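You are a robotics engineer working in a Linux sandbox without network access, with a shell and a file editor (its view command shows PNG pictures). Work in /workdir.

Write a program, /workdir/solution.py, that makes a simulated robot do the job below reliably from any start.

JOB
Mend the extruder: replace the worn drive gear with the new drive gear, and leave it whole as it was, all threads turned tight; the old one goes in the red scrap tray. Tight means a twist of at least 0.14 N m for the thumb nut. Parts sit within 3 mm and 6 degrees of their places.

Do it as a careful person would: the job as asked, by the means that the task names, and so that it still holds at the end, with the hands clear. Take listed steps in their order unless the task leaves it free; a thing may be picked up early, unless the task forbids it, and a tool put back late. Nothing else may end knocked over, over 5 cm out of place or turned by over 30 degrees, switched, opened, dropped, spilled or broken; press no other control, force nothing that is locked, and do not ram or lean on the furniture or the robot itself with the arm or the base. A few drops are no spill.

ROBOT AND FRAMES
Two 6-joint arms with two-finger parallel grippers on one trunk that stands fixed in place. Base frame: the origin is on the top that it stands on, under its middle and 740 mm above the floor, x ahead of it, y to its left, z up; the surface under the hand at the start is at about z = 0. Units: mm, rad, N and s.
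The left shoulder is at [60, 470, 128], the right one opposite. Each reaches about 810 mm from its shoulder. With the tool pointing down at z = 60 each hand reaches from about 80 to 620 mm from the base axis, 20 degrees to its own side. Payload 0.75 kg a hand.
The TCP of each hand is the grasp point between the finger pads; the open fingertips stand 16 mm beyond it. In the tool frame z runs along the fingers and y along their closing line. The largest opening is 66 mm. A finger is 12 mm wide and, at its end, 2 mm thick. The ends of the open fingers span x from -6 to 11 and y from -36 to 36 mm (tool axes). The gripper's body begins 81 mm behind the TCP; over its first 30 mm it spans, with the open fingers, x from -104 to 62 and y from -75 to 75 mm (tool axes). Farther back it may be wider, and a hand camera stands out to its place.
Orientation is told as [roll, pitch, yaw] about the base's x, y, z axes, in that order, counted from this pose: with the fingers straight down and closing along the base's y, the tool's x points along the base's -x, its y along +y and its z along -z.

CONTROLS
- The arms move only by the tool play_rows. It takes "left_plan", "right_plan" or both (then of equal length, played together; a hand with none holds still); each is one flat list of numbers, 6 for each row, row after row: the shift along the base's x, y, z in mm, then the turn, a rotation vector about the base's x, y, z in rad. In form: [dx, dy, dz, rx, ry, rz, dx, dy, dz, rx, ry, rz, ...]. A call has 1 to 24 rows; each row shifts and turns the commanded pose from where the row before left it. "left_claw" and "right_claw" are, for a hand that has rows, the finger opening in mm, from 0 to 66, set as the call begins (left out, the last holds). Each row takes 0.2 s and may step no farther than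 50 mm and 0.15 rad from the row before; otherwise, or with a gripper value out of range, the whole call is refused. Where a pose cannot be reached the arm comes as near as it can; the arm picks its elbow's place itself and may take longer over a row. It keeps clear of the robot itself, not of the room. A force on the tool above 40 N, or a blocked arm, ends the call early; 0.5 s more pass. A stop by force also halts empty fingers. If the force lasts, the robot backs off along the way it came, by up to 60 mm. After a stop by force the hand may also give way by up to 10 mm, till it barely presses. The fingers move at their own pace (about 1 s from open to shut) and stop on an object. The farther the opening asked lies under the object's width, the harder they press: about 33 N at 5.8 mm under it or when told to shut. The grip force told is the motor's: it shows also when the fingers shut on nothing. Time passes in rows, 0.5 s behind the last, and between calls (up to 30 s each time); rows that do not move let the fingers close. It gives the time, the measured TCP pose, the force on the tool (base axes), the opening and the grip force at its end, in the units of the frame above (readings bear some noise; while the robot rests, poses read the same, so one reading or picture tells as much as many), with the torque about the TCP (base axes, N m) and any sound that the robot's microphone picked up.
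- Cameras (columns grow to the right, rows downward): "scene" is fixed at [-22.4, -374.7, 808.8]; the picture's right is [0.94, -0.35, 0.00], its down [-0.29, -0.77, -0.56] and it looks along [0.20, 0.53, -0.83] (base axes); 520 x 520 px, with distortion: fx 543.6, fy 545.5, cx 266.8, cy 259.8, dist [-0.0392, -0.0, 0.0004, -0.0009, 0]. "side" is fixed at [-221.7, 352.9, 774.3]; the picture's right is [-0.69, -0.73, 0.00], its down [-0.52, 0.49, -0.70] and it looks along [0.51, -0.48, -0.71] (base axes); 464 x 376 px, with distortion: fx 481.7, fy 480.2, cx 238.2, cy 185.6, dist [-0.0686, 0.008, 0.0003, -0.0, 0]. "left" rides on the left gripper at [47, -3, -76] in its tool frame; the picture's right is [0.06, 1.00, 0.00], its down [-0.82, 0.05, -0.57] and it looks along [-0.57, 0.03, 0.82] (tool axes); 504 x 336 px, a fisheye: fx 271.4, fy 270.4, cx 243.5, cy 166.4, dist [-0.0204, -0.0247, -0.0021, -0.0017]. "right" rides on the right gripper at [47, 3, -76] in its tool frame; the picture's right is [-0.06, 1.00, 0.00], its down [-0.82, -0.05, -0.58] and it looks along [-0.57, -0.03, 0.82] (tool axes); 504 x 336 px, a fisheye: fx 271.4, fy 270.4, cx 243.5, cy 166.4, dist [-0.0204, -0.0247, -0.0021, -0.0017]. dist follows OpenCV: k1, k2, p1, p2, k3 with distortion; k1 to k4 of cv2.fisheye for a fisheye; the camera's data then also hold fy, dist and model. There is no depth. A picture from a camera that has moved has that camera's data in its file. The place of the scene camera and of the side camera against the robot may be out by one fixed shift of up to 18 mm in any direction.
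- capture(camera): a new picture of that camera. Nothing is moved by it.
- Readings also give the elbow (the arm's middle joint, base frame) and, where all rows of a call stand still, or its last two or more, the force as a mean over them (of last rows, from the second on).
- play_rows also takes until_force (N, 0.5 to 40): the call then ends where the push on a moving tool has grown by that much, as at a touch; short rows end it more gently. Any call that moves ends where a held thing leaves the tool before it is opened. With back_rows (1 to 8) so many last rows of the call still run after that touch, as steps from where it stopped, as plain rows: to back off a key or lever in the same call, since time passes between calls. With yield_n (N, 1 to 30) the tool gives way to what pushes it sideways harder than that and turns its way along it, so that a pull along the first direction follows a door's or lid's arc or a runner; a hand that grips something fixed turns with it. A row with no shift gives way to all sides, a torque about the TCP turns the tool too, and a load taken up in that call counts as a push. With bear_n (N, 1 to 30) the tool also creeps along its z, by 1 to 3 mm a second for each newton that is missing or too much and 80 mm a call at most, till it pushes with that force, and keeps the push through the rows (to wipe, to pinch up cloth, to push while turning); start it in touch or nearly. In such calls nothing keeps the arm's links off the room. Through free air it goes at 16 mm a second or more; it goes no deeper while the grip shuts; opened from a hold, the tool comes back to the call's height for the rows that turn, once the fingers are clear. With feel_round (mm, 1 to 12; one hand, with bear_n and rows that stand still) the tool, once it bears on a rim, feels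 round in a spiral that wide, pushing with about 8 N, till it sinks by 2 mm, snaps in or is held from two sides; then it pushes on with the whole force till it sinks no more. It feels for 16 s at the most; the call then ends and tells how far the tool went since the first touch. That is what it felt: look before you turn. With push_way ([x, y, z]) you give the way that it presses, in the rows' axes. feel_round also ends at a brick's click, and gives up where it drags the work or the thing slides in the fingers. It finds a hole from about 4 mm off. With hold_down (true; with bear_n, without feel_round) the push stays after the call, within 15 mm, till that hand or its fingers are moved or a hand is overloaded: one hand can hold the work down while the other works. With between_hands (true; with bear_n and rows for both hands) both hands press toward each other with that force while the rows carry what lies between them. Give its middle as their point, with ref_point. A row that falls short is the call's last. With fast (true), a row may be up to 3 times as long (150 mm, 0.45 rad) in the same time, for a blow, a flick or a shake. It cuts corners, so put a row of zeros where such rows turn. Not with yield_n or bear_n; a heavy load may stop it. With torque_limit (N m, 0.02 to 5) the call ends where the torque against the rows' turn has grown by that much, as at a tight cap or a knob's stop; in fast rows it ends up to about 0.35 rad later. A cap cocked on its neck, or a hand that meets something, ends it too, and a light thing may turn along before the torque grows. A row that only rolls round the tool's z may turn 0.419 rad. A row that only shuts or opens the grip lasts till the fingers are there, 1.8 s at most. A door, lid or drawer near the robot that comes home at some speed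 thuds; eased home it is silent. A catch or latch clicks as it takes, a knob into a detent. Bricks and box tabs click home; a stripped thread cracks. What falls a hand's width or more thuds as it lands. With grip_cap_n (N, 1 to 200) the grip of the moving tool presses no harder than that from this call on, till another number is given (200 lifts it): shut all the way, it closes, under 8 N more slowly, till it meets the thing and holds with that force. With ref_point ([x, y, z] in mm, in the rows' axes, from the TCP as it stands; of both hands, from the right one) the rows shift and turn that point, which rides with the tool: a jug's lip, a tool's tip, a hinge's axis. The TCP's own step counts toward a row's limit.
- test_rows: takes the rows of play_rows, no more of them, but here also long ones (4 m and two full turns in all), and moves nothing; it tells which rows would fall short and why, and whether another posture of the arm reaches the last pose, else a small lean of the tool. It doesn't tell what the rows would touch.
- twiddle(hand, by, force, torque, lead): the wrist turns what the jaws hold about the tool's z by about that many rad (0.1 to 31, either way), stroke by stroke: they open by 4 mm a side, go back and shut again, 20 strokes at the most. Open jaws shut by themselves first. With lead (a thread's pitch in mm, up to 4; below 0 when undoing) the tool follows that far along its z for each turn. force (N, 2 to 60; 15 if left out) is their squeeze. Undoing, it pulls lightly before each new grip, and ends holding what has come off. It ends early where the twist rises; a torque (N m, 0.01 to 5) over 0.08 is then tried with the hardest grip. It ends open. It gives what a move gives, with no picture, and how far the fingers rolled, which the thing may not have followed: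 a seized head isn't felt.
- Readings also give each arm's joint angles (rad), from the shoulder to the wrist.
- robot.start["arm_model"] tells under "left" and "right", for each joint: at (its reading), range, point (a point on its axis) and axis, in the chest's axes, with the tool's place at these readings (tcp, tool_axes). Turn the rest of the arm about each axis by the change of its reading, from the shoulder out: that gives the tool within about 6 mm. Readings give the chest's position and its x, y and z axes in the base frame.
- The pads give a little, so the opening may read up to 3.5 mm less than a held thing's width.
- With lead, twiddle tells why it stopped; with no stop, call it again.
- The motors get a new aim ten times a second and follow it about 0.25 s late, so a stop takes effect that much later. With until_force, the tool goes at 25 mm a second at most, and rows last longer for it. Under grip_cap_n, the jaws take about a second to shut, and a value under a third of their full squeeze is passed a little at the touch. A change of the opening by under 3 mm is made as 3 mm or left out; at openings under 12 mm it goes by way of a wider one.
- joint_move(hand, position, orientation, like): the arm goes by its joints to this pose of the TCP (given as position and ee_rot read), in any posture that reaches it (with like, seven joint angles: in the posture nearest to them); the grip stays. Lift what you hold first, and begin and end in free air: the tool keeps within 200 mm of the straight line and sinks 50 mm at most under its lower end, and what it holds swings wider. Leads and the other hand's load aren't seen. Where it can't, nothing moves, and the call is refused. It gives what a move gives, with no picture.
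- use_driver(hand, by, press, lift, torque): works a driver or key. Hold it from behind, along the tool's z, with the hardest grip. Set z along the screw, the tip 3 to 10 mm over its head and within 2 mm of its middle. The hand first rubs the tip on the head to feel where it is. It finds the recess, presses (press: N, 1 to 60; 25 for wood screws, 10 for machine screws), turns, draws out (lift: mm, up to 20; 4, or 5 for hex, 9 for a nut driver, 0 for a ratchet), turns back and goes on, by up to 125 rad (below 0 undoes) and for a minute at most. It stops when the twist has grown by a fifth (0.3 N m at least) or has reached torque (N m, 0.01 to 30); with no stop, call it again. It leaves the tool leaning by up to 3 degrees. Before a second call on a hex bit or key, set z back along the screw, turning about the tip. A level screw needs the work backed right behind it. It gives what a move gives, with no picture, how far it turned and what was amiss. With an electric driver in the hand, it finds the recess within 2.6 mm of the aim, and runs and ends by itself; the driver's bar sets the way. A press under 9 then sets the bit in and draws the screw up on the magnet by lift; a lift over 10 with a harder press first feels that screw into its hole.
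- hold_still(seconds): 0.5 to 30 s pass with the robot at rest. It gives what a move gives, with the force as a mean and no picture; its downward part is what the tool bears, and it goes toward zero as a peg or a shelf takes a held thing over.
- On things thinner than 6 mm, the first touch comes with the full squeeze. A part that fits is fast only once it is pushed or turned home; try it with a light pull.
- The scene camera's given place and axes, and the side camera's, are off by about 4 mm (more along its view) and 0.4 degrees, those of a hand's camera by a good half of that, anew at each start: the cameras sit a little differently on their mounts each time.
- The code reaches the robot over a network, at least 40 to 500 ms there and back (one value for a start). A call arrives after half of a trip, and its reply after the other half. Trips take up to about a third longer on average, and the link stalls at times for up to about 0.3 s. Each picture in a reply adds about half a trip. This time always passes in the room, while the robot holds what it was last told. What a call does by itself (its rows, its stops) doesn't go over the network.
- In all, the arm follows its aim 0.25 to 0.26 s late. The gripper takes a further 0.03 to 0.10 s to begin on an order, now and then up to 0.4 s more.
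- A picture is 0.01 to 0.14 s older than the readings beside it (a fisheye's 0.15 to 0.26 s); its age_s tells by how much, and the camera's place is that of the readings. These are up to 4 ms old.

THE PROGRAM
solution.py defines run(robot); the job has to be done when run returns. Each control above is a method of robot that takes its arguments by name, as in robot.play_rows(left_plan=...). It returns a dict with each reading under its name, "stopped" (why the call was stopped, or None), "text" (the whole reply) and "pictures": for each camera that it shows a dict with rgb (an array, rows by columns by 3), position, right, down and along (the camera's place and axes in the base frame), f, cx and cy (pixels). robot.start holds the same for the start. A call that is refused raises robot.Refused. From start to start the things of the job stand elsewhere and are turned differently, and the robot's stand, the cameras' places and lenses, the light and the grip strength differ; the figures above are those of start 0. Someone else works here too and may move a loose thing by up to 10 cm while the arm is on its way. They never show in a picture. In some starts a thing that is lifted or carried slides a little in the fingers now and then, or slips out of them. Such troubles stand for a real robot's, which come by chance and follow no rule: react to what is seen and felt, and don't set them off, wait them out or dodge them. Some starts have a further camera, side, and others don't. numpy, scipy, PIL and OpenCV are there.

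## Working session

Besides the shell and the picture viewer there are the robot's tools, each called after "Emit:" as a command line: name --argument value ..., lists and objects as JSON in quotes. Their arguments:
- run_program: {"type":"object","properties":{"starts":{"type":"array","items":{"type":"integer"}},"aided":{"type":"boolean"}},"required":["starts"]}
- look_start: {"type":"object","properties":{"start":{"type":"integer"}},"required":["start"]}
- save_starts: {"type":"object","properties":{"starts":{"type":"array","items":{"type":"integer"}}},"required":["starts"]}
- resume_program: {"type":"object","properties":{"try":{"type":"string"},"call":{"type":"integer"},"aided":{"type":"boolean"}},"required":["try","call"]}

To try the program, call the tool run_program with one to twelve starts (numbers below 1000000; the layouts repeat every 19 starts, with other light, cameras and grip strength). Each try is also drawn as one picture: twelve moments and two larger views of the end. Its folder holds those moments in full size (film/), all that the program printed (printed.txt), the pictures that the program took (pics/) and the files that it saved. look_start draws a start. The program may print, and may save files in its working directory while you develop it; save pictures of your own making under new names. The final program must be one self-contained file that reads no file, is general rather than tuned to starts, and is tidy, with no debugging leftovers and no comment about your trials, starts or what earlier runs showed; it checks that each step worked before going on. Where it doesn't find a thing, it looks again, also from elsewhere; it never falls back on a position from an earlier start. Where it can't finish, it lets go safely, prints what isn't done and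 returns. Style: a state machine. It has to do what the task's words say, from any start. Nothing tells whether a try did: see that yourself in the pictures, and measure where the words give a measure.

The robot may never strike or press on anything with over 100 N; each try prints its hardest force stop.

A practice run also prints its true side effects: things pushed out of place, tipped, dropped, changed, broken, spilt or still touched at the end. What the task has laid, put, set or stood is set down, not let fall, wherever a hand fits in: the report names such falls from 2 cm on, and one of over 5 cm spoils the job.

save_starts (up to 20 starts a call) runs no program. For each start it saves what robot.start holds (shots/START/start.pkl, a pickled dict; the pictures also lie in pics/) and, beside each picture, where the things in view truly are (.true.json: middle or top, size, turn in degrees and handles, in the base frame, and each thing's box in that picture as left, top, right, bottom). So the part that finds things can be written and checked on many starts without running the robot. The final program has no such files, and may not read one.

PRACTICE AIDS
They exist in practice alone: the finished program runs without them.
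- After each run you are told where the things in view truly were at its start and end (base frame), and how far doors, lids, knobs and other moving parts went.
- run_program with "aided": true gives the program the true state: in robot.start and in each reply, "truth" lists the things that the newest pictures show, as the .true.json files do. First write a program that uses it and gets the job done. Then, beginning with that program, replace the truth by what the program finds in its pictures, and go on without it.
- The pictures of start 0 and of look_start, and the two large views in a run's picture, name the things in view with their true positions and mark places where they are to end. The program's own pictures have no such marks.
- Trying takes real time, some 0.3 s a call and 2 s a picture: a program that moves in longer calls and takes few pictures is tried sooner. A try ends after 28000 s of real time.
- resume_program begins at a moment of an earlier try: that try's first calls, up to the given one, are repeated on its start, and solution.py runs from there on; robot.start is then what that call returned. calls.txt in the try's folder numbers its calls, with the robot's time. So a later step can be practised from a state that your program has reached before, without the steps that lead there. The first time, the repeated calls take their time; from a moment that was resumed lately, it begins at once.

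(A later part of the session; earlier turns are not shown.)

```bash
cd /workdir; cat src/p00_head.py src/p10_view.py
```

```text
"""Mends the extruder: swaps its worn drive gear for the new one.

One arm takes the stack apart (thumb nuts, fan, spacers, heat sink, worn gear) and parks the parts on free spots of
the bench. The worn gear goes in the red tray, the new gear on the shaft, and the stack back in the reverse order.
The other arm fetches and carries what the first does not reach.

The arms' readings are put right all along by fitting the extruder's shape in the hand cameras' pictures (Gauge).
Job is the state machine; it chooses each step from where the parts are known to be, so that it also takes up a part
that has slipped or been moved.

Lengths are in mm and angles in rad; poses are 4 x 4 matrices.
"""

from collections import namedtuple
from functools import cache
from itertools import product

import numpy as np
import cv2
from scipy import ndimage
from scipy.spatial import ConvexHull
from scipy.spatial.transform import Rotation

DEG = np.pi / 180
UP = np.array([0.0, 0.0, 1.0])
TOOL_DOWN = np.diag([-1.0, 1.0, -1.0])


# ---------------------------------------------------------------- poses

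def turn(vector):
    return Rotation.from_rotvec(np.asarray(vector, float)).as_matrix()


def turn_of(matrix):
    return Rotation.from_matrix(matrix).as_rotvec()


def pose(position=(0, 0, 0), rotation=None):
    T = np.eye(4)
    T[:3, 3] = position
    if rotation is not None:
        T[:3, :3] = rotation
    return T


def inverse(T):
    return pose(-T[:3, :3].T @ T[:3, 3], T[:3, :3].T)


def place(T, points):
    return np.asarray(points, float) @ T[:3, :3].T + T[:3, 3]


def nearest_rotation(matrix):
    u, _, v = np.linalg.svd(matrix)
    return u @ v


def unit(v):
    v = np.asarray(v, float)
    return v / (np.linalg.norm(v, axis=-1, keepdims=True) + 1e-12)


def yaw_turn(angle):
    return turn([0, 0, angle])


def down(position, yaw):
    """A tool pose with the fingers straight down."""
    return pose(position, yaw_turn(yaw) @ TOOL_DOWN)


def raised(T, height):
    return pose((0, 0, height)) @ T


def wrap(angle, period=2 * np.pi):
    return (angle + period / 2) % period - period / 2


def difference(A, B):
    """The shift and the turn, in the parent's axes, that take pose B to pose A."""
    return np.r_[A[:3, 3] - B[:3, 3], turn_of(A[:3, :3] @ B[:3, :3].T)]


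def moved(T, step):
    return pose(T[:3, 3] + step[:3], turn(step[3:]) @ T[:3, :3])


# ---------------------------------------------------------------- pictures

def ramp(value, low, high):
    return np.clip((value - low) / (high - low), 0, 1)


class View:
    """One picture with its lens; `told` is the camera's pose as the robot gives it."""

    def __init__(self, picture):
        self.rgb = np.asarray(picture["rgb"], np.float32)
        self.height, self.width = self.rgb.shape[:2]
        self.focal = np.array([picture["f"], picture.get("fy", picture["f"])], float)
        self.centre = np.array([picture["cx"], picture["cy"]], float)
        self.dist = np.asarray(picture.get("dist", np.zeros(5)), float)
        self.fisheye = picture.get("model") == "fisheye"
        axes = np.c_[picture["right"], picture["down"], picture["along"]]
        self.told = pose(picture["position"], nearest_rotation(axes))
        self.smooth = cv2.GaussianBlur(self.rgb, (0, 0), 0.6)
        rows, columns = np.mgrid[:self.height, :self.width]
        self.hidden = self.fisheye & (np.hypot(columns - self.centre[0], rows - self.centre[1]) > 0.98 * self.focal[0])
        self.masked = np.zeros((self.height, self.width), np.float32)
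        self.colours = self.colour_maps()

    def project(self, X):
        X = np.atleast_2d(X)
        k = self.dist
        if self.fisheye:
            r = np.hypot(X[:, 0], X[:, 1]) + 1e-12
            angle = np.minimum(np.arctan2(r, X[:, 2]), 1.3)
            a2 = angle * angle
            flat = X[:, :2] * (angle * (1 + a2 * (k[0] + a2 * (k[1] + a2 * (k[2] + a2 * k[3])))) / r)[:, None]
        else:
            x, y = (X[:, :2] / np.maximum(X[:, 2:], 1e-6)).T
            r2 = np.minimum(x * x + y * y, 1.5)
            s = 1 + r2 * (k[0] + r2 * (k[1] + r2 * k[4]))
            flat = np.c_[x * s + 2 * k[2] * x * y + k[3] * (r2 + 2 * x * x),
                         y * s + k[2] * (r2 + 2 * y * y) + 2 * k[3] * x * y]
        return flat * self.focal + self.centre

    def rays(self, pixels):
        flat = (np.atleast_2d(np.asarray(pixels, float)) - self.centre) / self.focal
        k = self.dist
        if self.fisheye:
            r = np.linalg.norm(flat, axis=1) + 1e-12
            angle = r.copy()
            for _ in range(8):
                a2 = np.minimum(angle * angle, 1.7)
                angle = r / (1 + a2 * (k[0] + a2 * (k[1] + a2 * (k[2] + a2 * k[3]))))
            return np.c_[flat * (np.sin(angle) / r)[:, None], np.cos(angle)]
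        plain = cv2.undistortPoints(flat[:, None], np.eye(3), k)[:, 0]
        return unit(np.c_[plain, np.ones(len(plain))])

    def sample(self, image, pixels):
        """Bilinear samples of an image at an (n, m, 2) array of pixels."""
        at = np.asarray(pixels, np.float32)
        return cv2.remap(image, at[..., 0], at[..., 1], cv2.INTER_LINEAR, borderMode=cv2.BORDER_REPLICATE)

    def shows(self, pixels, margin=3):
        u, v = np.round(pixels).astype(int).T
        inside = (u >= margin) & (v >= margin) & (u < self.width - margin) & (v < self.height - margin)
        return inside & ~self.hidden[np.clip(v, 0, self.height - 1), np.clip(u, 0, self.width - 1)]

    def colour_maps(self):
        """How much each pixel looks like each material, from 0 to 1."""
        log = np.log(self.smooth + 10)
        red, green, blue = log[..., 0], log[..., 1], log[..., 2]
        light = np.log(self.smooth.max(axis=2) + 10)
        mat = (blue - red > -0.08) & (blue - red < 0.55) & (light > np.percentile(light, 35))
        self.mat = np.median(log[mat] if mat.sum() > 500 else log.reshape(-1, 3), axis=0)
        rg, bg = red - green, blue - green
        bright, glare = light - self.mat.max(), ramp(self.smooth[..., 0], 243, 253)
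        bluer, plain = blue - red - (self.mat[2] - self.mat[0]), ramp(-np.abs(red - blue), -0.5, -0.3)
        return {
            "blue": ramp(bluer, 0.2, 0.55) * ramp(bg, 0.15, 0.3),
            "red": ramp(rg, 0.3, 0.6) * ramp(bg, -0.45, -0.25),
            "orange": np.maximum(ramp(rg, 0.1, 0.25) * ramp(-bg, 0.15, 0.35), glare * ramp(red - blue, 0.15, 0.33)),
            "gold": ramp(-bg, 0.15, 0.45) * ramp(-rg, -0.55, -0.35),
            "teal": ramp(-rg, 0.3, 0.55) * ramp(-bg, -0.25, -0.1),
            "black": 1.5 * ramp(-bright, -0.2, 1.2),
            "soot": ramp(-bright, -0.2, 0.6) * ramp(-bluer, 0.03, 0.25) * ramp(bluer, -0.85, -0.55),
            "hole": -bright,
            "white": 1.2 * plain * ramp(bright, -0.4, 0.6),
            "chalk": plain * (0.84 * ramp(bright, -0.4, 0.6) + ramp(-bluer, 0.03, 0.2) * ramp(bright, -1.1, -0.7)),
        }

    def mask(self, points, margin):
        """Keeps the convex outline of these points, in the camera's frame, out of top views."""
        outline = cv2.convexHull(self.project(points).astype(np.int32))
        cv2.fillConvexPoly(self.masked, outline, 1.0)
        cv2.polylines(self.masked, [outline], True, 1.0, 2 * margin + 1)

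    def bare(self):
        """1 where the picture shows the plain mat, else 0."""
        log = np.log(cv2.GaussianBlur(self.rgb, (0, 0), 1.0) + 10) - self.mat
        light = log.mean(axis=2)
        tint = np.linalg.norm(log - light[..., None], axis=2)
        edge = np.hypot(*[np.abs(cv2.Sobel(log, -1, i, 1 - i)).max(axis=2) for i in (0, 1)]) / 8
        return ((light > -0.7) & (light < 0.45) & (tint < 0.12) & (edge < 0.025)).astype(np.float32)


class TopView:
    """A picture laid flat on a level plane over the bench."""

    CELL = 2.0
    GRID = np.stack(np.meshgrid(np.arange(-140, 560, CELL), np.arange(-460, 460, CELL), indexing="ij"), axis=-1)

    def __init__(self, view, camera, height):
        points = np.dstack([self.GRID, np.full(self.GRID.shape[:2], height)]).reshape(-1, 3)
        local = place(inverse(camera), points)
        pixels = view.project(local)
        inside = (view.shows(pixels) & (unit(local)[:, 2] > 0.5)).reshape(self.GRID.shape[:2])
        self.view, self.pixels = view, pixels.reshape(self.GRID.shape)
        self.steepness = ((camera[2, 3] - height) / np.linalg.norm(local, axis=1)).reshape(inside.shape)
        self.seen = inside & (self.steepness > 0.42) & (view.sample(view.masked, self.pixels) == 0)

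    def of(self, image):
        return self.view.sample(image, self.pixels) * self.seen

    @classmethod
    def cells(cls, points):
        index = np.round((np.asarray(points)[..., :2] - cls.GRID[0, 0]) / cls.CELL).astype(int)
        return tuple(np.moveaxis(np.clip(index, 0, np.array(cls.GRID.shape[:2]) - 1), -1, 0))

    @classmethod
    def round(cls, point, radius):
        return np.linalg.norm(cls.GRID - point[:2], axis=2) < radius

    @classmethod
    def mean(cls, image, radius, inner=-1):
        """The mean over a disc, or a ring, round each cell."""
        span = np.arange(-np.ceil(radius / cls.CELL), np.ceil(radius / cls.CELL) + 1) * cls.CELL
        distance = np.hypot(*np.meshgrid(span, span))
        kernel = ((distance <= radius) & (distance > inner)).astype(np.float32)
        return cv2.filter2D(image.astype(np.float32), -1, kernel / kernel.sum())

    @classmethod
    def peaks(cls, image, least, count):
        image = cv2.GaussianBlur(image.astype(np.float32), (0, 0), 1.0)
        found = np.argwhere((image == ndimage.maximum_filter(image, 9)) & (image > least))
        return [cls.GRID[i, j] for i, j in sorted(found, key=lambda cell: -image[cell[0], cell[1]])[:count]]


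# ---------------------------------------------------------------- shapes

class Shape:
    """A rigid thing made of boxes (material, x0, x1, y0, y1, z0, z1), upright rods
    (material, x, y, radius, z0, z1) and round marks on level faces (material, x, y, radius, z).
    Solids of the material "cover" only hide what lies behind them."""

    def __init__(self, boxes=(), rods=(), marks=(), spacing=1.2):
        self.boxes, self.rods, self.marks, self.spacing = list(boxes), list(rods), list(marks), spacing
        self.materials = [solid[0] for solid in self.boxes + self.rods + self.marks]
        self.box_array = np.array([b[1:] for b in self.boxes], float).reshape(-1, 3, 2)
        self.rod_array = np.array([r[1:] for r in self.rods], float).reshape(-1, 5)
        self.fixed_edges = None

    def __add__(self, other):
        return Shape(self.boxes + other.boxes, self.rods + other.rods, self.marks + other.marks, self.spacing)

    def shifted(self, x, y, z):
        return Shape([(m, a + x, b + x, c + y, d + y, e + z, f + z) for m, a, b, c, d, e, f in self.boxes],
                     [(m, a + x, b + y, r, e + z, f + z) for m, a, b, r, e, f in self.rods],
                     [(m, a + x, b + y, r, e + z) for m, a, b, r, e in self.marks], self.spacing)

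    def line(self, a, b):
        a, b = np.asarray(a, float), np.asarray(b, float)
        count = max(1, int(np.linalg.norm(b - a) / self.spacing))
        points = a + (b - a) * ((np.arange(count) + 0.5) / count)[:, None]
        return np.c_[points, np.tile(unit(b - a), (count, 1))]

    def circle(self, x, y, radius, z):
        angle = np.linspace(0, 2 * np.pi, max(16, int(2 * np.pi * radius / self.spacing)), endpoint=False)
        c, s, one = np.cos(angle), np.sin(angle), np.ones_like(angle)
        return np.c_[x + radius * c, y + radius * s, z * one, -s, c, 0 * one]

    def edges(self, eye):
        """Points and tangents, as rows of six, along every edge and outline seen from `eye`."""
        if self.fixed_edges is None:
            found = [self.circle(*mark[1:]) for mark in self.marks]
            for box, limits in zip(self.boxes, self.box_array):
                for axis in range(3 if box[0] != "cover" else 0):
                    for i in (0, 1):
                        for j in (0, 1):
                            ends = np.zeros((2, 3))
                            ends[:, axis] = limits[axis]
                            ends[:, (axis + 1) % 3] = limits[(axis + 1) % 3, i]
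                            ends[:, (axis + 2) % 3] = limits[(axis + 2) % 3, j]
                            found.append(self.line(*ends))
            for material, x, y, radius, low, high in self.rods:
                if material != "cover":
                    found += [self.circle(x, y, radius, low), self.circle(x, y, radius, high)]
            self.fixed_edges = found
        found = list(self.fixed_edges)
        for material, x, y, radius, low, high in self.rods:
            distance = np.hypot(eye[0] - x, eye[1] - y)
            if material != "cover" and distance > radius * 1.2:
                for sign in (-1, 1):
                    angle = np.arctan2(eye[1] - y, eye[0] - x) + sign * np.arccos(radius / distance)
                    u, v = x + radius * np.cos(angle), y + radius * np.sin(angle)
                    found.append(self.line((u, v, low), (u, v, high)))
        return np.vstack(found)

    def distance(self, points):
        """How far the nearest of the points lies outside the shape; below 0 if inside."""
        gaps = [np.abs(points[:, None] - self.box_array.mean(axis=2)) - np.ptp(self.box_array, axis=2) / 2]
        for _, x, y, radius, low, high in self.rods:
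            across = np.hypot(points[:, 0] - x, points[:, 1] - y) - radius
            along = np.abs(points[:, 2] - (low + high) / 2) - (high - low) / 2
            gaps.append(np.c_[across, along, np.minimum(across, 0)][:, None])
        gaps = np.concatenate(gaps, axis=1)
        return (np.linalg.norm(np.maximum(gaps, 0), axis=2) + np.minimum(gaps.max(axis=2), 0)).min()

    def cast(self, eye, rays):
        """For each ray: the distance to the first hit, the solid (-1 for none) and its face."""
        count = len(rays)
        safe = np.where(np.abs(rays) < 1e-9, 1e-9, rays)
        reach, faces = [np.full((count, 1), 1e8)], [np.zeros((count, 1), int)]
        if self.boxes:
            t = (self.box_array[None] - eye[None, None, :, None]) / safe[:, None, :, None]
            enter, leave = np.minimum(t[..., 0], t[..., 1]), np.maximum(t[..., 0], t[..., 1]).min(axis=2)
            first = enter.max(axis=2)
            reach.append(np.where((first < leave) & (first > 0), first, 1e9))
            faces.append(enter.argmax(axis=2))
        if self.rods:
            x, y, radius, low, high = self.rod_array.T
            dx, dy = eye[0] - x, eye[1] - y
            a = safe[:, :1] ** 2 + safe[:, 1:2] ** 2
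            b = safe[:, :1] * dx + safe[:, 1:2] * dy
            root = b * b - a * (dx * dx + dy * dy - radius ** 2)
            half = np.sqrt(np.maximum(root, 0))
            t0, t1 = (low - eye[2]) / safe[:, 2:], (high - eye[2]) / safe[:, 2:]
            wall, cap = (-b - half) / a, np.minimum(t0, t1)
            first, leave = np.maximum(wall, cap), np.minimum((-b + half) / a, np.maximum(t0, t1))
            reach.append(np.where((root > 0) & (first < leave) & (first > 0), first, 1e9))
            faces.append(np.where(cap > wall, 2, 3))
        reach, faces = np.hstack(reach), np.hstack(faces)
        column, rows = reach.argmin(axis=1), np.arange(count)
        distance, face, solid = reach[rows, column], faces[rows, column], column - 1
        hit = eye + rays * distance[:, None]
        for i, (_, x, y, radius, z) in enumerate(self.marks):
            on = (np.abs(hit[:, 2] - z) < 0.05) & (np.hypot(hit[:, 0] - x, hit[:, 1] - y) < radius)
            solid[on] = len(self.boxes) + len(self.rods) + i
        return distance, solid, face


class Hull:
    """A convex body that hides what lies behind it."""

    def __init__(self, corners):
        self.planes = ConvexHull(corners).equations

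    def cast(self, eye, rays):
        slope = rays @ self.planes[:, :3].T
        t = -(self.planes[:, :3] @ eye + self.planes[:, 3]) / np.where(np.abs(slope) < 1e-9, 1e-9, slope)
        enter, leave = np.where(slope < 0, t, 0).max(axis=1), np.where(slope >= 0, t, 1e9).min(axis=1)
        return (np.where(enter < leave, enter, 1e9),)


class Outline:
    """The edges of a shape that a camera should see, with the materials on their two sides."""

    def __init__(self, view, shape, seen, covers=()):
        back = inverse(seen)
        eye = back[:3, 3]
        edges = shape.edges(eye)
        pixels, normals = pixel_normals(view, seen, edges)
        keep = view.shows(pixels) & (place(seen, edges[:, :3])[:, 2] > 10)
        edges, pixels, normals = edges[keep], pixels[keep], normals[keep]
        own = np.linalg.norm(edges[:, :3] - eye, axis=1)
        keep = shape.cast(eye, unit(edges[:, :3] - eye))[0] > own - 0.4
        edges, pixels, normals, own = edges[keep], pixels[keep], normals[keep], own[keep]
        names = np.array(shape.materials + ["ground"])
        sides, keep = [], np.ones(len(edges), bool)
        for offset in (-0.4, 0.4, -2.4, 2.4):
            rays = view.rays(pixels + offset * normals)
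            distance, solid, face = shape.cast(eye, rays @ back[:3, :3].T)
            sides.append((names[solid], face, distance))
            for cover, where in covers:
                local = inverse(where)
                wide = view.rays(pixels + 1.5 * offset * normals) @ local[:3, :3].T
                keep &= cover.cast(local[:3, 3], wide)[0] > own + 1

        def alike(a, b):
            return (a[0] == b[0]) & (a[1] == b[1])

        keep &= ~alike(sides[0], sides[1])
        for material, _, distance in sides:
            keep &= ~((material == "cover") & (distance < own + 3))
        self.edges = edges[keep]
        self.before, self.after = sides[0][0][keep], sides[1][0][keep]
        clear = (alike(sides[0], sides[2]) & alike(sides[1], sides[3]))[keep]
        self.weights = np.where(clear, 1.0, 0.3) * np.where(self.before == self.after, 0.5, 1.0)


def pixel_normals(view, seen, edges):
    pixels = view.project(place(seen, edges[:, :3]))
    along = unit(view.project(place(seen, edges[:, :3] + 0.05 * edges[:, 3:])) - pixels)
    return pixels, np.c_[-along[:, 1], along[:, 0]]


def edge_strength(view, outline, pixels, normals, offsets):
    """How well the picture shows the expected edge at each offset along each normal."""
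    at = pixels[:, None] + normals[:, None] * offsets[None, :, None]
    across, along = normals[:, None], np.c_[normals[:, 1], -normals[:, 0]][:, None]
    step = sum(view.sample(view.smooth, at + 0.7 * across + k * along)
               - view.sample(view.smooth, at - 0.7 * across + k * along) for k in (-1, 0, 1)) / 3
    size = np.linalg.norm(step, axis=2)
    level = np.linalg.norm(view.sample(view.smooth, at), axis=2)
    agreement, known = np.full_like(size, -1), np.zeros(len(pixels), bool)
    for material, colour in view.colours.items():
        sign = (outline.after == material).astype(float) - (outline.before == material)
        rows = sign != 0
        if rows.any():
            change = (view.sample(colour, at[rows] + 2 * across[rows])
                      - view.sample(colour, at[rows] - 2 * across[rows]))
            agreement[rows] = np.maximum(agreement[rows], sign[rows, None] * change)
            known |= rows
    fitting = np.where(known[:, None], 0.1 + 0.9 * ramp(agreement, -0.1, 0.4), 0.6)
    return size, fitting * size / (size + 5 + 0.04 * level)


def match_edges(view, outline, pixels, normals, radius):
    """The offset along each normal to the most likely edge, and the trust in it from 0 to 1."""
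    offsets = np.arange(-np.ceil(radius) - 1, np.ceil(radius) + 1.01, 0.5)
    size, strength = edge_strength(view, outline, pixels, normals, offsets)
    left, middle, right = size[:, :-2], size[:, 1:-1], size[:, 2:]
    score = np.where((middle >= left) & (middle > right), strength[:, 1:-1], 0)
    best = (score * np.exp(-0.5 * (offsets[1:-1] / (0.7 * radius)) ** 2)).argmax(axis=1)
    rows = np.arange(len(pixels))
    a, b, c = left[rows, best], middle[rows, best], right[rows, best]
    finer = np.clip(0.5 * (a - c) / np.minimum(a - 2 * b + c, -1e-6), -0.5, 0.5)
    return offsets[1:-1][best] + 0.5 * finer, score[rows, best]


def pose_slopes(view, seen, points, pixels, normals, pivot):
    """The change of each edge's offset with a shift of the shape and with a turn about the pivot."""
    X = place(seen, points)
    gradient = np.stack([((view.project(X + 0.01 * e) - pixels) * normals).sum(axis=1) / 0.01
                         for e in np.eye(3)], axis=1)
    return np.c_[gradient, np.cross(X - pivot, gradient)]


class Fit:
    """A shape's pose in a camera's frame, how well it is known, and the share of edges that agree."""

    def __init__(self, seen, information, agreement, count):
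        self.seen, self.information, self.agreement, self.count = seen, information, agreement, count


def doubt(shift, tilt, axes):
    """Information matrix for deviations (mm, degrees) that are given along the columns of `axes`."""
    sigma = np.r_[np.broadcast_to(shift, 3), np.broadcast_to(tilt, 3) * DEG]
    both = np.kron(np.eye(2), axes)
    return both @ np.diag(sigma ** -2.0) @ both.T


def refine(view, outline, start, expected, prior, radii, pivot=(0, 0, 0)):
    """Pulls an outline onto the picture's edges, held back by the prior round the expected pose."""
    shift = pose(pivot)
    current, expected = start @ shift, expected @ shift
    information, trust, offset = prior, np.zeros(1), np.zeros(1)
    count = len(outline.edges)
    for radius in radii if count >= 8 else ():
        seen = current @ inverse(shift)
        pixels, normals = pixel_normals(view, seen, outline.edges)
        offset, trust = match_edges(view, outline, pixels, normals, radius)
        slopes = pose_slopes(view, seen, outline.edges[:, :3], pixels, normals, current[:3, 3])
        step = np.zeros(6)
        for scale in (0.6 * radius, 0.35 * radius, 0.25 * radius):
            scale = max(scale, 0.5)
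            weight = outline.weights * trust / (1 + ((offset - slopes @ step) / scale) ** 2) ** 2 / (2 * scale) ** 2
            information = slopes.T @ (slopes * weight[:, None])
            step = np.linalg.solve(information + prior,
                                   slopes.T @ (weight * offset) + prior @ difference(expected, current))
        current, offset = moved(current, step), offset - slopes @ step
    on_edge = ramp(trust, 0.1, 0.5) * (np.abs(offset) < 1.0)
    agreement = np.average(on_edge, weights=outline.weights) if count >= 8 else 0.0
    return Fit(current @ inverse(shift), information, agreement, count)


def best_shifts(view, outline, seen, reach, count):
    """The shifts in the picture, up to `reach` pixels, at which the outline lies best on edges."""
    pixels, normals = pixel_normals(view, seen, outline.edges)
    span = np.arange(-reach, reach + 0.01, 1.0)
    grid = np.stack(np.meshgrid(span, span), axis=-1)
    total = np.zeros(grid.shape[:2])
    stride = max(1, len(pixels) // 250)
    images = dict(view.colours, any=view.smooth)
    for i in range(0, len(pixels), stride):
        at = grid + pixels[i]
        score, known = 0, False
        for sign, material in ((-1, outline.before[i]), (1, outline.after[i])):
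            if material in images and outline.before[i] != outline.after[i]:
                score = score + sign * (view.sample(images[material], at + 1.5 * normals[i])
                                        - view.sample(images[material], at - 1.5 * normals[i]))
                known = True
        change = view.sample(view.smooth, at + normals[i]) - view.sample(view.smooth, at - normals[i])
        size = np.linalg.norm(change, axis=2)
        total += outline.weights[i] * (0.5 * size / (size + 20) + (np.clip(score, -0.3, 0.7) if known else 0))
    total = cv2.GaussianBlur(total, (0, 0), 1.0)
    peaks = np.argwhere(total == ndimage.maximum_filter(total, 5))
    peaks = sorted(peaks, key=lambda p: -total[p[0], p[1]])[:count]
    return [grid[r, c] for r, c in peaks]


def fit_shape(view, shape, expected, prior, reach=0, covers=(), pivot=(0, 0, 0)):
    """Finds a shape near its expected pose in the camera's frame, searching `reach` pixels round;
    a wide search also tries it turned a little."""
    starts, middle = [], place(expected, pivot)
    for spin in (0, -8, 8) if reach > 20 else (0,):
        start = expected @ pose(rotation=yaw_turn(spin * DEG))
        outline = Outline(view, shape, start, covers)
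        shifts = best_shifts(view, outline, start, reach, 2) if reach and len(outline.edges) >= 8 else [0]
        starts += [pose(view.rays(view.project(middle) + shift)[0] * np.linalg.norm(middle) - middle) @ start
                   for shift in shifts]
    fits = []
    for start in starts:
        rough = refine(view, Outline(view, shape, start, covers) if reach else outline,
                       start, expected, prior, (6, 5, 4, 3) if reach > 8 else (4, 3), pivot)
        fits.append(refine(view, Outline(view, shape, rough.seen, covers),
                           rough.seen, expected, prior, (3, 2, 2), pivot))
    return max(fits, key=lambda fit: fit.agreement)
```

```bash
cd /workdir; cat src/p20_things.py src/p30_arm.py
```

```text
# ---------------------------------------------------------------- the things of the job

STUDS = ((20.0, -20.0), (-20.0, 20.0))
STUD_TIP, SHAFT_TIP, PLATE_TOP, BASE_TOP = 95.0, 48.0, 30.4, 2.9
GEAR_TEETH = 26
LEANS = (-38 * DEG, 52 * DEG)
CORNERS = [(x, y) for x in (-20, 20) for y in (-20, 20)]

FRAME = Shape(
    boxes=[("blue", -33.75, 33.75, -39.45, 39.45, 0, 2.9), ("blue", -11.65, 11.65, -61.8, 61.8, 0, 2.9),
           ("blue", -27, 27, -34, -21, 2.9, 18), ("blue", -27, 27, 21, 34, 2.9, 18),
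           ("cover", -21, 21, -21, 21, 2.9, 25.2), ("red", -26.8, 26.8, -27, 26.7, 25.2, 30.4),
           ("black", -25.6, 10.8, -25.8, -12.3, 30.4, 38.1), ("cover", 27.5, 72, -17, 1, 19, 36),
           ("cover", -52, -27.5, -11, -5, 25, 31)],
    rods=[("white", 0, y, 4.35, 2.9, 6.4) for y in (-52.2, 52.2)] + [("white", 0, -15.5, 5.85, 38.1, 46.6)]
    + [("gold", x, y, 4.06, 30.4, 52) for x, y in STUDS] + [("white", x, y, 1.7, 52, STUD_TIP - 0.5) for x, y in STUDS])

EXTRUDER_ROOM = Shape(boxes=[("cover", -34, 34, -40, 40, 0, 19), ("cover", -12, 12, -62, 62, 0, 7),
                             ("cover", -31, 31, -31, 31, 0, 101), ("cover", -53, 74, -18, 2, 18, 37)])
STUD_ROOM = Shape(rods=[("cover", x, y, 4, 30, STUD_TIP) for x, y in STUDS] + [("cover", 0, 0, 2.5, 30, SHAFT_TIP)])
TRAY = Shape(boxes=[("red", -50, 50, y - 3, y + 3, 0, 28) for y in (-37, 37)]
             + [("red", x - 3, x + 3, -40, 40, 0, 28) for x in (-47, 47)])
TRAY_HALF, TRAY_FLOOR = np.array([50, 40]), 4.0
ARM_FOOT = Shape(rods=[("cover", 0, 0, 130, -128, 20)])
TRUNK = Shape(rods=[("cover", 0, 0, 46, 0, 100), ("cover", 0, 0, 23, 0, 900)])

SHAPES = {
    "nut": Shape(rods=[("orange", 0, 0, 10.55, 3.3, 14.1), ("orange", 0, 0, 5, 0, 3.3)],
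                 marks=[("hole", 0, 0, 2.06, z) for z in (0, 14.1)]),
    "fan": Shape(boxes=[("black", -24.9, 24.9, -24.9, 24.9, 0.2, 11)],
                 marks=[("teal", 0, 0, 9.1, 11)] + [("hole", x, y, 2.56, z) for x, y in CORNERS for z in (0.2, 11)]),
    "spacer": Shape(rods=[("chalk", 0, 0, 6, 0, 11)], marks=[("hole", 0, 0, 2.34, z) for z in (0, 11)], spacing=0.8),
    "sink": Shape(boxes=[("metal", 14, 25.05, -24.9, 24.9, 0, 12), ("metal", -25.05, -14, -24.9, 24.9, 0, 12),
                         ("cover", -14, 14, -24.9, 24.9, 0, 11.9)],
                  marks=[("hole", x, y, 2.56, z) for x, y in CORNERS for z in (0, 12)]),
    "worn": Shape(rods=[("soot", 0, 0, 8, 0, 11), ("orange", 0, 0, 8, 11, 15), ("soot", 0, 0, 8, 15, 18)], spacing=0.8),
    "gear": Shape(rods=[("gold", 0, 0, 8, 0, 18)], marks=[("hole", 0, 0, 2.5, z) for z in (0, 18)], spacing=0.8),
}

BLADE = [(-1, -0.1, 15.2), (8.4, -0.1, 15.2), (9, 1.9, 14.9), (-1, 1.9, 14.9), (15.7, 17, -19.2), (-13, 17, -19.2),
         (-24.9, 6.6, -50.5), (19, 5.2, -38), (-25, 28, -50), (20, 27, -42)]
KNUCKLE = [(x, y, z) for y in (7, 28.5) for x, z in ((20, -42), (26, -45.5), (27.5, -52), (25, -60), (20, -70),
                                                     (15, -80), (-25, -80), (-25, -50))]
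GRIPPER_BODY = np.array([(x, y, z) for x in np.linspace(-104, 62, 18) for y in np.linspace(-75, 75, 16)
                         for z in (-81, -111, -150) if z == -81 or x in (-104, 62) or abs(y) == 75]
                        + [(x, y, z) for x in (-40, 0, 40) for y in (-40, 0, 40) for z in (-190, -230, -270)])
FINGER_EDGES = [((-0.92, -0.1, 15.12), (8.33, -0.05, 15.19), 6, 0.15, 0.85),
                ((-24.9, 6.59, -50.53), (-0.92, -0.1, 15.12), 30, 0.15, 0.97),
                ((8.99, 1.92, 14.81), (15.69, 16.97, -19.2), 16, 0.08, 0.75)]


def finger_points(points, side, opening):
    return np.array(points, float) * (1, side, 1) + (0, side * opening / 2, 0)


def filled(corners):
    """Points spread through the convex body that has these corners."""
    corners = np.array(corners, float)
    i, j = np.triu_indices(len(corners), 1)
    shares = (0.12, 0.3, 0.5, 0.7, 0.88)
    return np.vstack([corners] + [corners[i] + share * (corners[j] - corners[i]) for share in shares])


@cache
def both_fingers(opening):
    return np.vstack([finger_points(np.vstack([filled(BLADE), KNUCKLE]), side, opening) for side in (1, -1)])


class FingerOutline:
    """The edges of both fingers as the hand's camera sees them, in the tool's frame."""

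    def __init__(self, opening):
        found = []
        for side in (1, -1):
            for a, b, count, first, last in FINGER_EDGES:
                a, b = finger_points([a, b], side, opening)
                share = np.linspace(first, last, count)[:, None]
                found.append(np.c_[a + (b - a) * share, np.tile(side * unit(b - a), (count, 1))])
        self.edges = np.vstack(found)
        self.weights = np.ones(len(self.edges))
        self.before, self.after = np.full(len(self.edges), "ground"), np.full(len(self.edges), "black")


# ---------------------------------------------------------------- the arms

class Trouble(Exception):
    """A step did not work out."""


class Chain:
    """The kinematics of one arm."""

    JOINTS = [0, 1, 3, 4, 5, 6]

    def __init__(self, model, chest):
        self.zero = np.array(model["at"], float)[self.JOINTS]
        self.limits = np.array(model["range"], float)[self.JOINTS]
        self.points = place(chest, np.array(model["point"], float)[self.JOINTS])
        self.axes = unit(np.array(model["axis"], float)[self.JOINTS]) @ chest[:3, :3].T
        self.tool = chest @ pose(model["tcp"], nearest_rotation(np.array(model["tool_axes"], float).T))
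        self.shoulder = self.points[1]
        self.spin = np.sign(self.axes[5] @ self.tool[:3, 2])

    def forward(self, angles):
        """The tool's pose and its Jacobian."""
        T, axes, points = np.eye(4), [], []
        turns = turn(self.axes * (angles - self.zero)[:, None])
        for axis, point, rotation in zip(self.axes, self.points, turns):
            axes.append(T[:3, :3] @ axis)
            points.append(place(T, point))
            T = T @ pose(point - rotation @ point, rotation)
        T = T @ self.tool
        return T, np.c_[np.cross(axes, T[:3, 3] - np.array(points)), axes].T

    def solve(self, T, angles):
        """The joint angles for a pose, found from those given; None if it is out of reach."""
        angles = np.array(angles, float)
        for _ in range(60):
            now, jacobian = self.forward(angles)
            step = np.linalg.lstsq(jacobian, difference(T, now), rcond=None)[0]
            angles += step * min(1.0, 0.3 / max(np.abs(step[:5]).max(), 1e-9))
            angles[:5] = np.clip(angles[:5], self.limits[:5, 0] + 0.02, self.limits[:5, 1] - 0.02)
            if np.abs(step).max() < 1e-6:
                angles[5] = wrap(angles[5])
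                return angles
        return None


class Gauge:
    """A Kalman filter for the extruder's place (x, y, yaw) and for each arm's errors:
    six joint offsets, the play in each joint, and a shift."""

    SLOTS = {"left": np.arange(3, 18), "right": np.arange(18, 33)}
    OFFSETS = np.array([1.2, 0.9, 1.2, 2.5, 2.2, 3.0]) * DEG
    PLAY = np.array([3.0, 2.0, 2.0, 3.0, 3.0, 8.0]) * 1e-3

    def __init__(self):
        self.state = np.zeros(33)
        self.spread = np.diag(np.r_[15, 15, 8 * DEG, np.tile(np.r_[self.OFFSETS, self.PLAY, 1.5, 1.5, 1.5], 2)] ** 2)

    def site(self, state=None):
        x, y, yaw = (self.state if state is None else state)[:3]
        return pose((x, y, 0), yaw_turn(yaw))

    def errors(self, side, state=None):
        own = (self.state if state is None else state)[self.SLOTS[side]]
        return own[:6] + own[6:12], own[12:]

    def joints_moved(self, side, change):
        slots = self.SLOTS[side][6:12]
        kept = np.ones(33)
        kept[slots] = np.exp(-np.abs(change) / 0.02)
        self.state *= kept
        self.spread *= np.outer(kept, kept)
        self.spread[slots, slots] += (1 - kept[slots] ** 2) * self.PLAY ** 2

    def loosen(self, side):
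        slots = self.SLOTS[side][12:]
        self.spread[slots, slots] += 0.25 ** 2

    def update(self, slopes, before, after, change):
        """Takes in a measurement that has shifted a predicted quantity and narrowed its covariance."""
        gain = self.spread @ slopes.T @ np.linalg.inv(before)
        self.state += gain @ change
        self.spread -= gain @ (before - after) @ gain.T


class Hand:
    """One arm with its gripper and camera. Poses are true ones: the readings, put right by the gauge."""

    ROLL_LIMIT = 2.75
    POSTURES = np.array([(-3.0, 3.0), (-1.8, 1.2), (0.45, 2.9), (-1.7, 1.7), (0.5, 2.15), (-ROLL_LIMIT, ROLL_LIMIT)])
    SAG = np.array([0, 17, 13, 0, 0, 0]) * 1e-3 / 400
    FRICTION = np.array([5, 0.5, 0, 0.5, 0.7, 4]) * 1e-3
    LOAD_FRICTION = np.array([0, 10, 11, 0, 0, 0]) * 1e-3 / 400

    def __init__(self, robot, side, gauge):
        self.robot, self.side, self.gauge = robot, side, gauge
        self.sign = 1 if side == "left" else -1
        self.yaw = -self.sign * np.pi / 2
        self.home = down((230, self.sign * 330, 230), self.yaw)
        start = robot.start
        chest = pose(start["chest position"], nearest_rotation(np.array(start["chest axes"], float).T))
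        self.chain = Chain(start["arm_model"][side], chest)
        self.angles = np.array(start[side + "_joint angles"], float)[Chain.JOINTS]
        self.note(start)
        self.bias, self.stickiness = np.zeros((2, 6))
        self.unreached, self.fell_short = [], False
        self.restart_from_reading()
        self.told_mount = inverse(self.read_pose) @ View(start["pictures"][side]).told
        self.mount, self.mount_agreement = self.told_mount, 0.0
        slopes = np.zeros((3, 33))
        slopes[:, Gauge.SLOTS[side][:6]] = self.chain.forward(self.angles)[1][:3]
        before = slopes @ gauge.spread @ slopes.T
        gauge.update(slopes, before, np.linalg.inv(np.linalg.inv(before) + np.eye(3) / 25), np.zeros(3))

    # -- readings

    def note(self, reply):
        side = self.side
        rotation = Rotation.from_euler("xyz", reply[side + "_ee_rot"]).as_matrix() @ TOOL_DOWN
        self.read_pose = pose(reply[side + "_position"], rotation)
        self.joint_reading = [float(a) for a in reply[side + "_joint angles"]]
        self.opening = reply[side + "_opening"]
        self.force, self.moment = np.array(reply[side + "_contact_force"]), np.array(reply[side + "_moment"])
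        self.stopped, self.text = reply["stopped"], reply["text"]
        self.take_angles(self.read_pose, np.array(self.joint_reading)[Chain.JOINTS])

    def take_angles(self, read_pose, near):
        angles = self.chain.solve(read_pose, near)
        angles = near if angles is None else angles
        self.gauge.joints_moved(self.side, angles - self.angles)
        self.angles = angles

    def tool(self, state=None):
        offsets, shift = self.gauge.errors(self.side, state)
        return pose(shift) @ self.chain.forward(self.angles + offsets)[0]

    def wrist(self):
        """The last joint's angle, counted about the tool's z."""
        return self.angles[5] * self.chain.spin

    def twist(self):
        """The torque against a forward roll, the wrist's own friction included."""
        return -self.moment @ self.read_pose[:3, 2]

    def angles_for(self, T):
        offsets, shift = self.gauge.errors(self.side)
        angles = self.chain.solve(pose(-shift) @ T, self.angles)
        if angles is None:
            raise Trouble("a pose is out of the %s arm's reach" % self.side)
        angles -= offsets
        angles[5] = wrap(angles[5])
        return angles

    def reaches(self, *poses):
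        """Whether the arm takes these poses clear of its own foot, of its joints' ends and of a straight wrist,
        and has not failed at them before."""
        misses = [difference(T, failed) for T in poses for failed in self.unreached]
        if any(np.linalg.norm(miss[:3]) < 45 and np.linalg.norm(miss[3:]) < 0.2 for miss in misses):
            return False
        if min(ARM_FOOT.distance(place(T, GRIPPER_BODY) - self.chain.shoulder) for T in poses) < 0:
            return False
        try:
            postures = np.array([self.angles_for(T) for T in poses])
        except Trouble:
            return False
        return np.all((postures > self.POSTURES[:, 0]) & (postures < self.POSTURES[:, 1]))

    # -- motion

    def play(self, commands, opening=None, **options):
        """Sends the commanded poses as rows."""
        self.fell_short = False
        for first in range(0, len(commands), 24):
            rows = []
            for command in commands[first:first + 24]:
                rows += [float(v) for v in difference(command, self.command)]
                self.command = command
            arguments = dict(options, **{self.side + "_plan": rows})
            if opening is not None:
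                arguments[self.side + "_claw"] = float(opening)
            self.note(self.robot.play_rows(**arguments))
            self.fell_short |= "out of reach" in self.text
            if self.stopped:
                self.restart_from_reading()
                return

    def restart_from_reading(self):
        """After a stop the robot holds the tool about where it has got to."""
        self.aim = self.angles + self.lead(self.angles, 0)
        self.command, self.in_step = self.chain.forward(self.aim)[0], False

    def get_in_step(self):
        """Pins the robot's command, which rows only change, to a known pose. For free air only."""
        if not self.in_step:
            euler = Rotation.from_matrix(self.command[:3, :3] @ TOOL_DOWN).as_euler("xyz")
            self.note(self.robot.joint_move(hand=self.side, position=[float(v) for v in self.command[:3, 3]],
                                            orientation=[float(v) for v in euler], like=self.joint_reading))
            self.in_step = True

    def lead(self, angles, way):
        """How far each joint's aim has to lie ahead of it, against weight and friction."""
        lever = self.chain.forward(angles)[1][2]
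        friction = np.maximum(self.FRICTION + self.LOAD_FRICTION * np.abs(lever) + self.stickiness, 0)
        return self.SAG * lever + self.bias + way * friction

    def stretch(self, first, last, pace):
        """Commanded poses along a straight, eased line between two sets of joint angles."""
        roll = (last[5] - first[5]) * self.chain.spin
        start = self.chain.forward(first)[0]
        way = difference(self.chain.forward(np.r_[last[:5], first[5]])[0], start)
        rows = max(np.linalg.norm(way[:3]) / pace, (np.linalg.norm(way[3:]) + abs(roll)) / 0.14, 0.1)
        count = int(np.ceil(1.57 * rows))
        shares = (1 - np.cos(np.pi * np.arange(1, count + 1) / count)) / 2
        return [moved(start, way * s) @ pose(rotation=yaw_turn(roll * s)) for s in shares]

    def move(self, *targets, pace=40, free=True, opening=None):
        """Goes through the targets in straight lines. A free move is one that is to touch nothing;
        what it misses by is learnt from."""
        commands, angles, aim = [], self.angles, self.aim
        for target in targets:
            goal = self.angles_for(target)
            way = np.sign(goal - angles) * (np.abs(goal - angles) > 1e-3)
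            taut = angles + self.lead(angles, 0.8 * way)
            if np.any((taut - aim) * way > 6e-3) and np.abs(goal - angles).max() > 0.01:
                commands += self.stretch(aim, taut, 40)
                aim = taut
            commands += self.stretch(aim, goal + self.lead(goal, way), pace)
            angles, aim = goal, goal + self.lead(goal, way)
        self.aim = aim
        self.play(commands, opening)
        if self.stopped:
            raise Trouble("the %s arm was stopped: %s" % (self.side, self.stopped))
        if np.linalg.norm(self.miss(targets[-1]) / (22, 22, 22, 0.15, 0.15, 0.15)) > 1:
            self.unreached.append(targets[-1])
            if self.fell_short:
                self.restart_from_reading()
            raise Trouble("the %s arm did not get where it was sent" % self.side)
        if free:
            miss = np.clip(angles - self.angles, -0.012, 0.012)
            self.bias += np.array([0.6, 0.6, 0.6, 0.8, 0.8, 0.7]) * miss
            self.stickiness += np.array([0.1, 0.12, 0.12, 0.02, 0.02, 0.05]) * miss * way

    def awkwardness(self, T):
        """How far, in rad, a pose is turned from the hand's usual yaw."""
        return abs(wrap(np.arctan2(-T[0, 1], T[1, 1]) - self.yaw))

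    def miss(self, target):
        return difference(target, self.tool())

    def settle(self, target, across=0.7, along=1.2, tries=5):
        """Repeats small moves until the readings agree with the target."""
        for _ in range(tries):
            miss = self.miss(target)
            if np.hypot(*miss[:2]) < across and abs(miss[2]) < along and np.linalg.norm(miss[3:]) < 0.8 * DEG:
                return
            self.move(target, pace=4)
            if np.linalg.norm(self.miss(target)[:3]) > 9:
                raise Trouble("something holds the %s arm back" % self.side)

    def feel(self, target, step, slack, line=UP):
        """Goes to the target along the line in short steps; False as soon as something holds the tool back.
        Friction alone leaves it behind too, so it takes `slack` millimetres together with a force, or more without."""
        length = self.miss(target)[:3] @ line
        ahead = np.sign(length) * line
        for rest in np.linspace(length, 0, int(np.ceil(abs(length) / step)) + 1)[1:]:
            stage = pose(-rest * line) @ target
            self.move(stage, pace=4, free=False)
            if self.miss(stage)[:3] @ ahead > slack + 3 * (self.force @ ahead > -4):
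                return False
        return True

    def seek_hole(self):
        """Bears down lightly and feels round until what the fingers hold sinks."""
        below = self.chain.forward(self.angles_for(raised(self.tool(), -10)))[0]
        way = unit(below[:3, 3] - self.read_pose[:3, 3])
        self.play([self.command] * 2, bear_n=4, feel_round=3, push_way=[float(v) for v in way])
        if not self.stopped:
            self.play([pose(way * depth) @ self.command for depth in (2, 4, 6)], until_force=1)
        self.restart_from_reading()

    def relax(self):
        """Takes the push off whatever the tool touches."""
        first, self.aim = self.aim, self.angles + self.lead(self.angles, 0)
        self.play(self.stretch(first, self.aim, 20))

    def lift(self, height):
        target = raised(self.tool(), height)
        self.move(target, pace=6, free=False)
        if self.fell_short:
            self.restart_from_reading()
            self.move(target, pace=6, free=False)

    def roll(self, angle, pace=0.4, **options):
        """Turns the last joint alone."""
        count, start = max(1, int(np.ceil(abs(angle) / pace))), self.command
        self.aim = self.aim + np.r_[np.zeros(5), angle * self.chain.spin]
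        self.play([start @ pose(rotation=yaw_turn(angle * (i + 1) / count)) for i in range(count)], **options)

    def grip(self, opening):
        self.play([self.command], opening)

    # -- sight

    def look(self):
        """Takes a picture, after a pause because pictures are older than the readings beside them."""
        self.note(self.robot.hold_still(seconds=0.5))
        view = View(self.robot.capture(camera=self.side)["pictures"][self.side])
        self.take_angles(view.told @ inverse(self.told_mount), self.angles)
        for side in (1, -1):
            for corners in (BLADE, KNUCKLE):
                view.mask(place(inverse(self.mount), finger_points(filled(corners), side, self.opening)), 4)
        return view

    def camera(self, state=None):
        return self.tool(state) @ self.mount

    def finger_covers(self):
        return [(Hull(finger_points(corners, side, self.opening)), inverse(self.mount))
                for side in (1, -1) for corners in (BLADE, KNUCKLE)]

    def find_mount(self):
        """Measures where the camera sits against the fingers; gives how well the best view so far agrees."""
        view, outline, told = self.look(), FingerOutline(self.opening), inverse(self.told_mount)
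        for shift in product((0, -4, 4, -8, 8), (0, -3, 3, -6, 6), (0, -4, 4, -8, 8)):
            fit = refine(view, outline, pose(shift) @ told, told, doubt(2.5, 0.25, np.eye(3)),
                         (12, 8, 5, 3, 2, 2), self.told_mount[:3, 3])
            if fit.agreement > self.mount_agreement + 0.01:
                self.mount, self.mount_agreement = inverse(fit.seen), fit.agreement
        return self.mount_agreement

    def sight_extruder(self, view, shape, covers, reach=8, needed=0.45):
        """Fits the extruder in a view from this hand and, if it agrees, corrects the gauge."""
        gauge, pivot = self.gauge, pose((0, 0, 50))
        gauge.loosen(self.side)

        def seen(state):
            return inverse(self.camera(state)) @ gauge.site(state) @ pivot

        expected, slopes = seen(gauge.state), np.zeros((6, 33))
        for i in np.r_[0:3, Gauge.SLOTS[self.side]]:
            slopes[:, i] = difference(seen(gauge.state + 1e-5 * np.eye(33)[i]), expected) / 1e-5
        before = slopes @ gauge.spread @ slopes.T + np.linalg.inv(doubt(0.15, 0.08, np.eye(3)))
        fit = fit_shape(view, shape, expected @ inverse(pivot), np.linalg.inv(before), reach, covers, pivot[:3, 3])
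        if fit.agreement > needed:
            after = np.linalg.inv(np.linalg.inv(before) + 0.3 * fit.information)
            gauge.update(slopes, before, after, difference(fit.seen @ pivot, expected))
        return fit.agreement if fit.agreement > needed else 0.0
```

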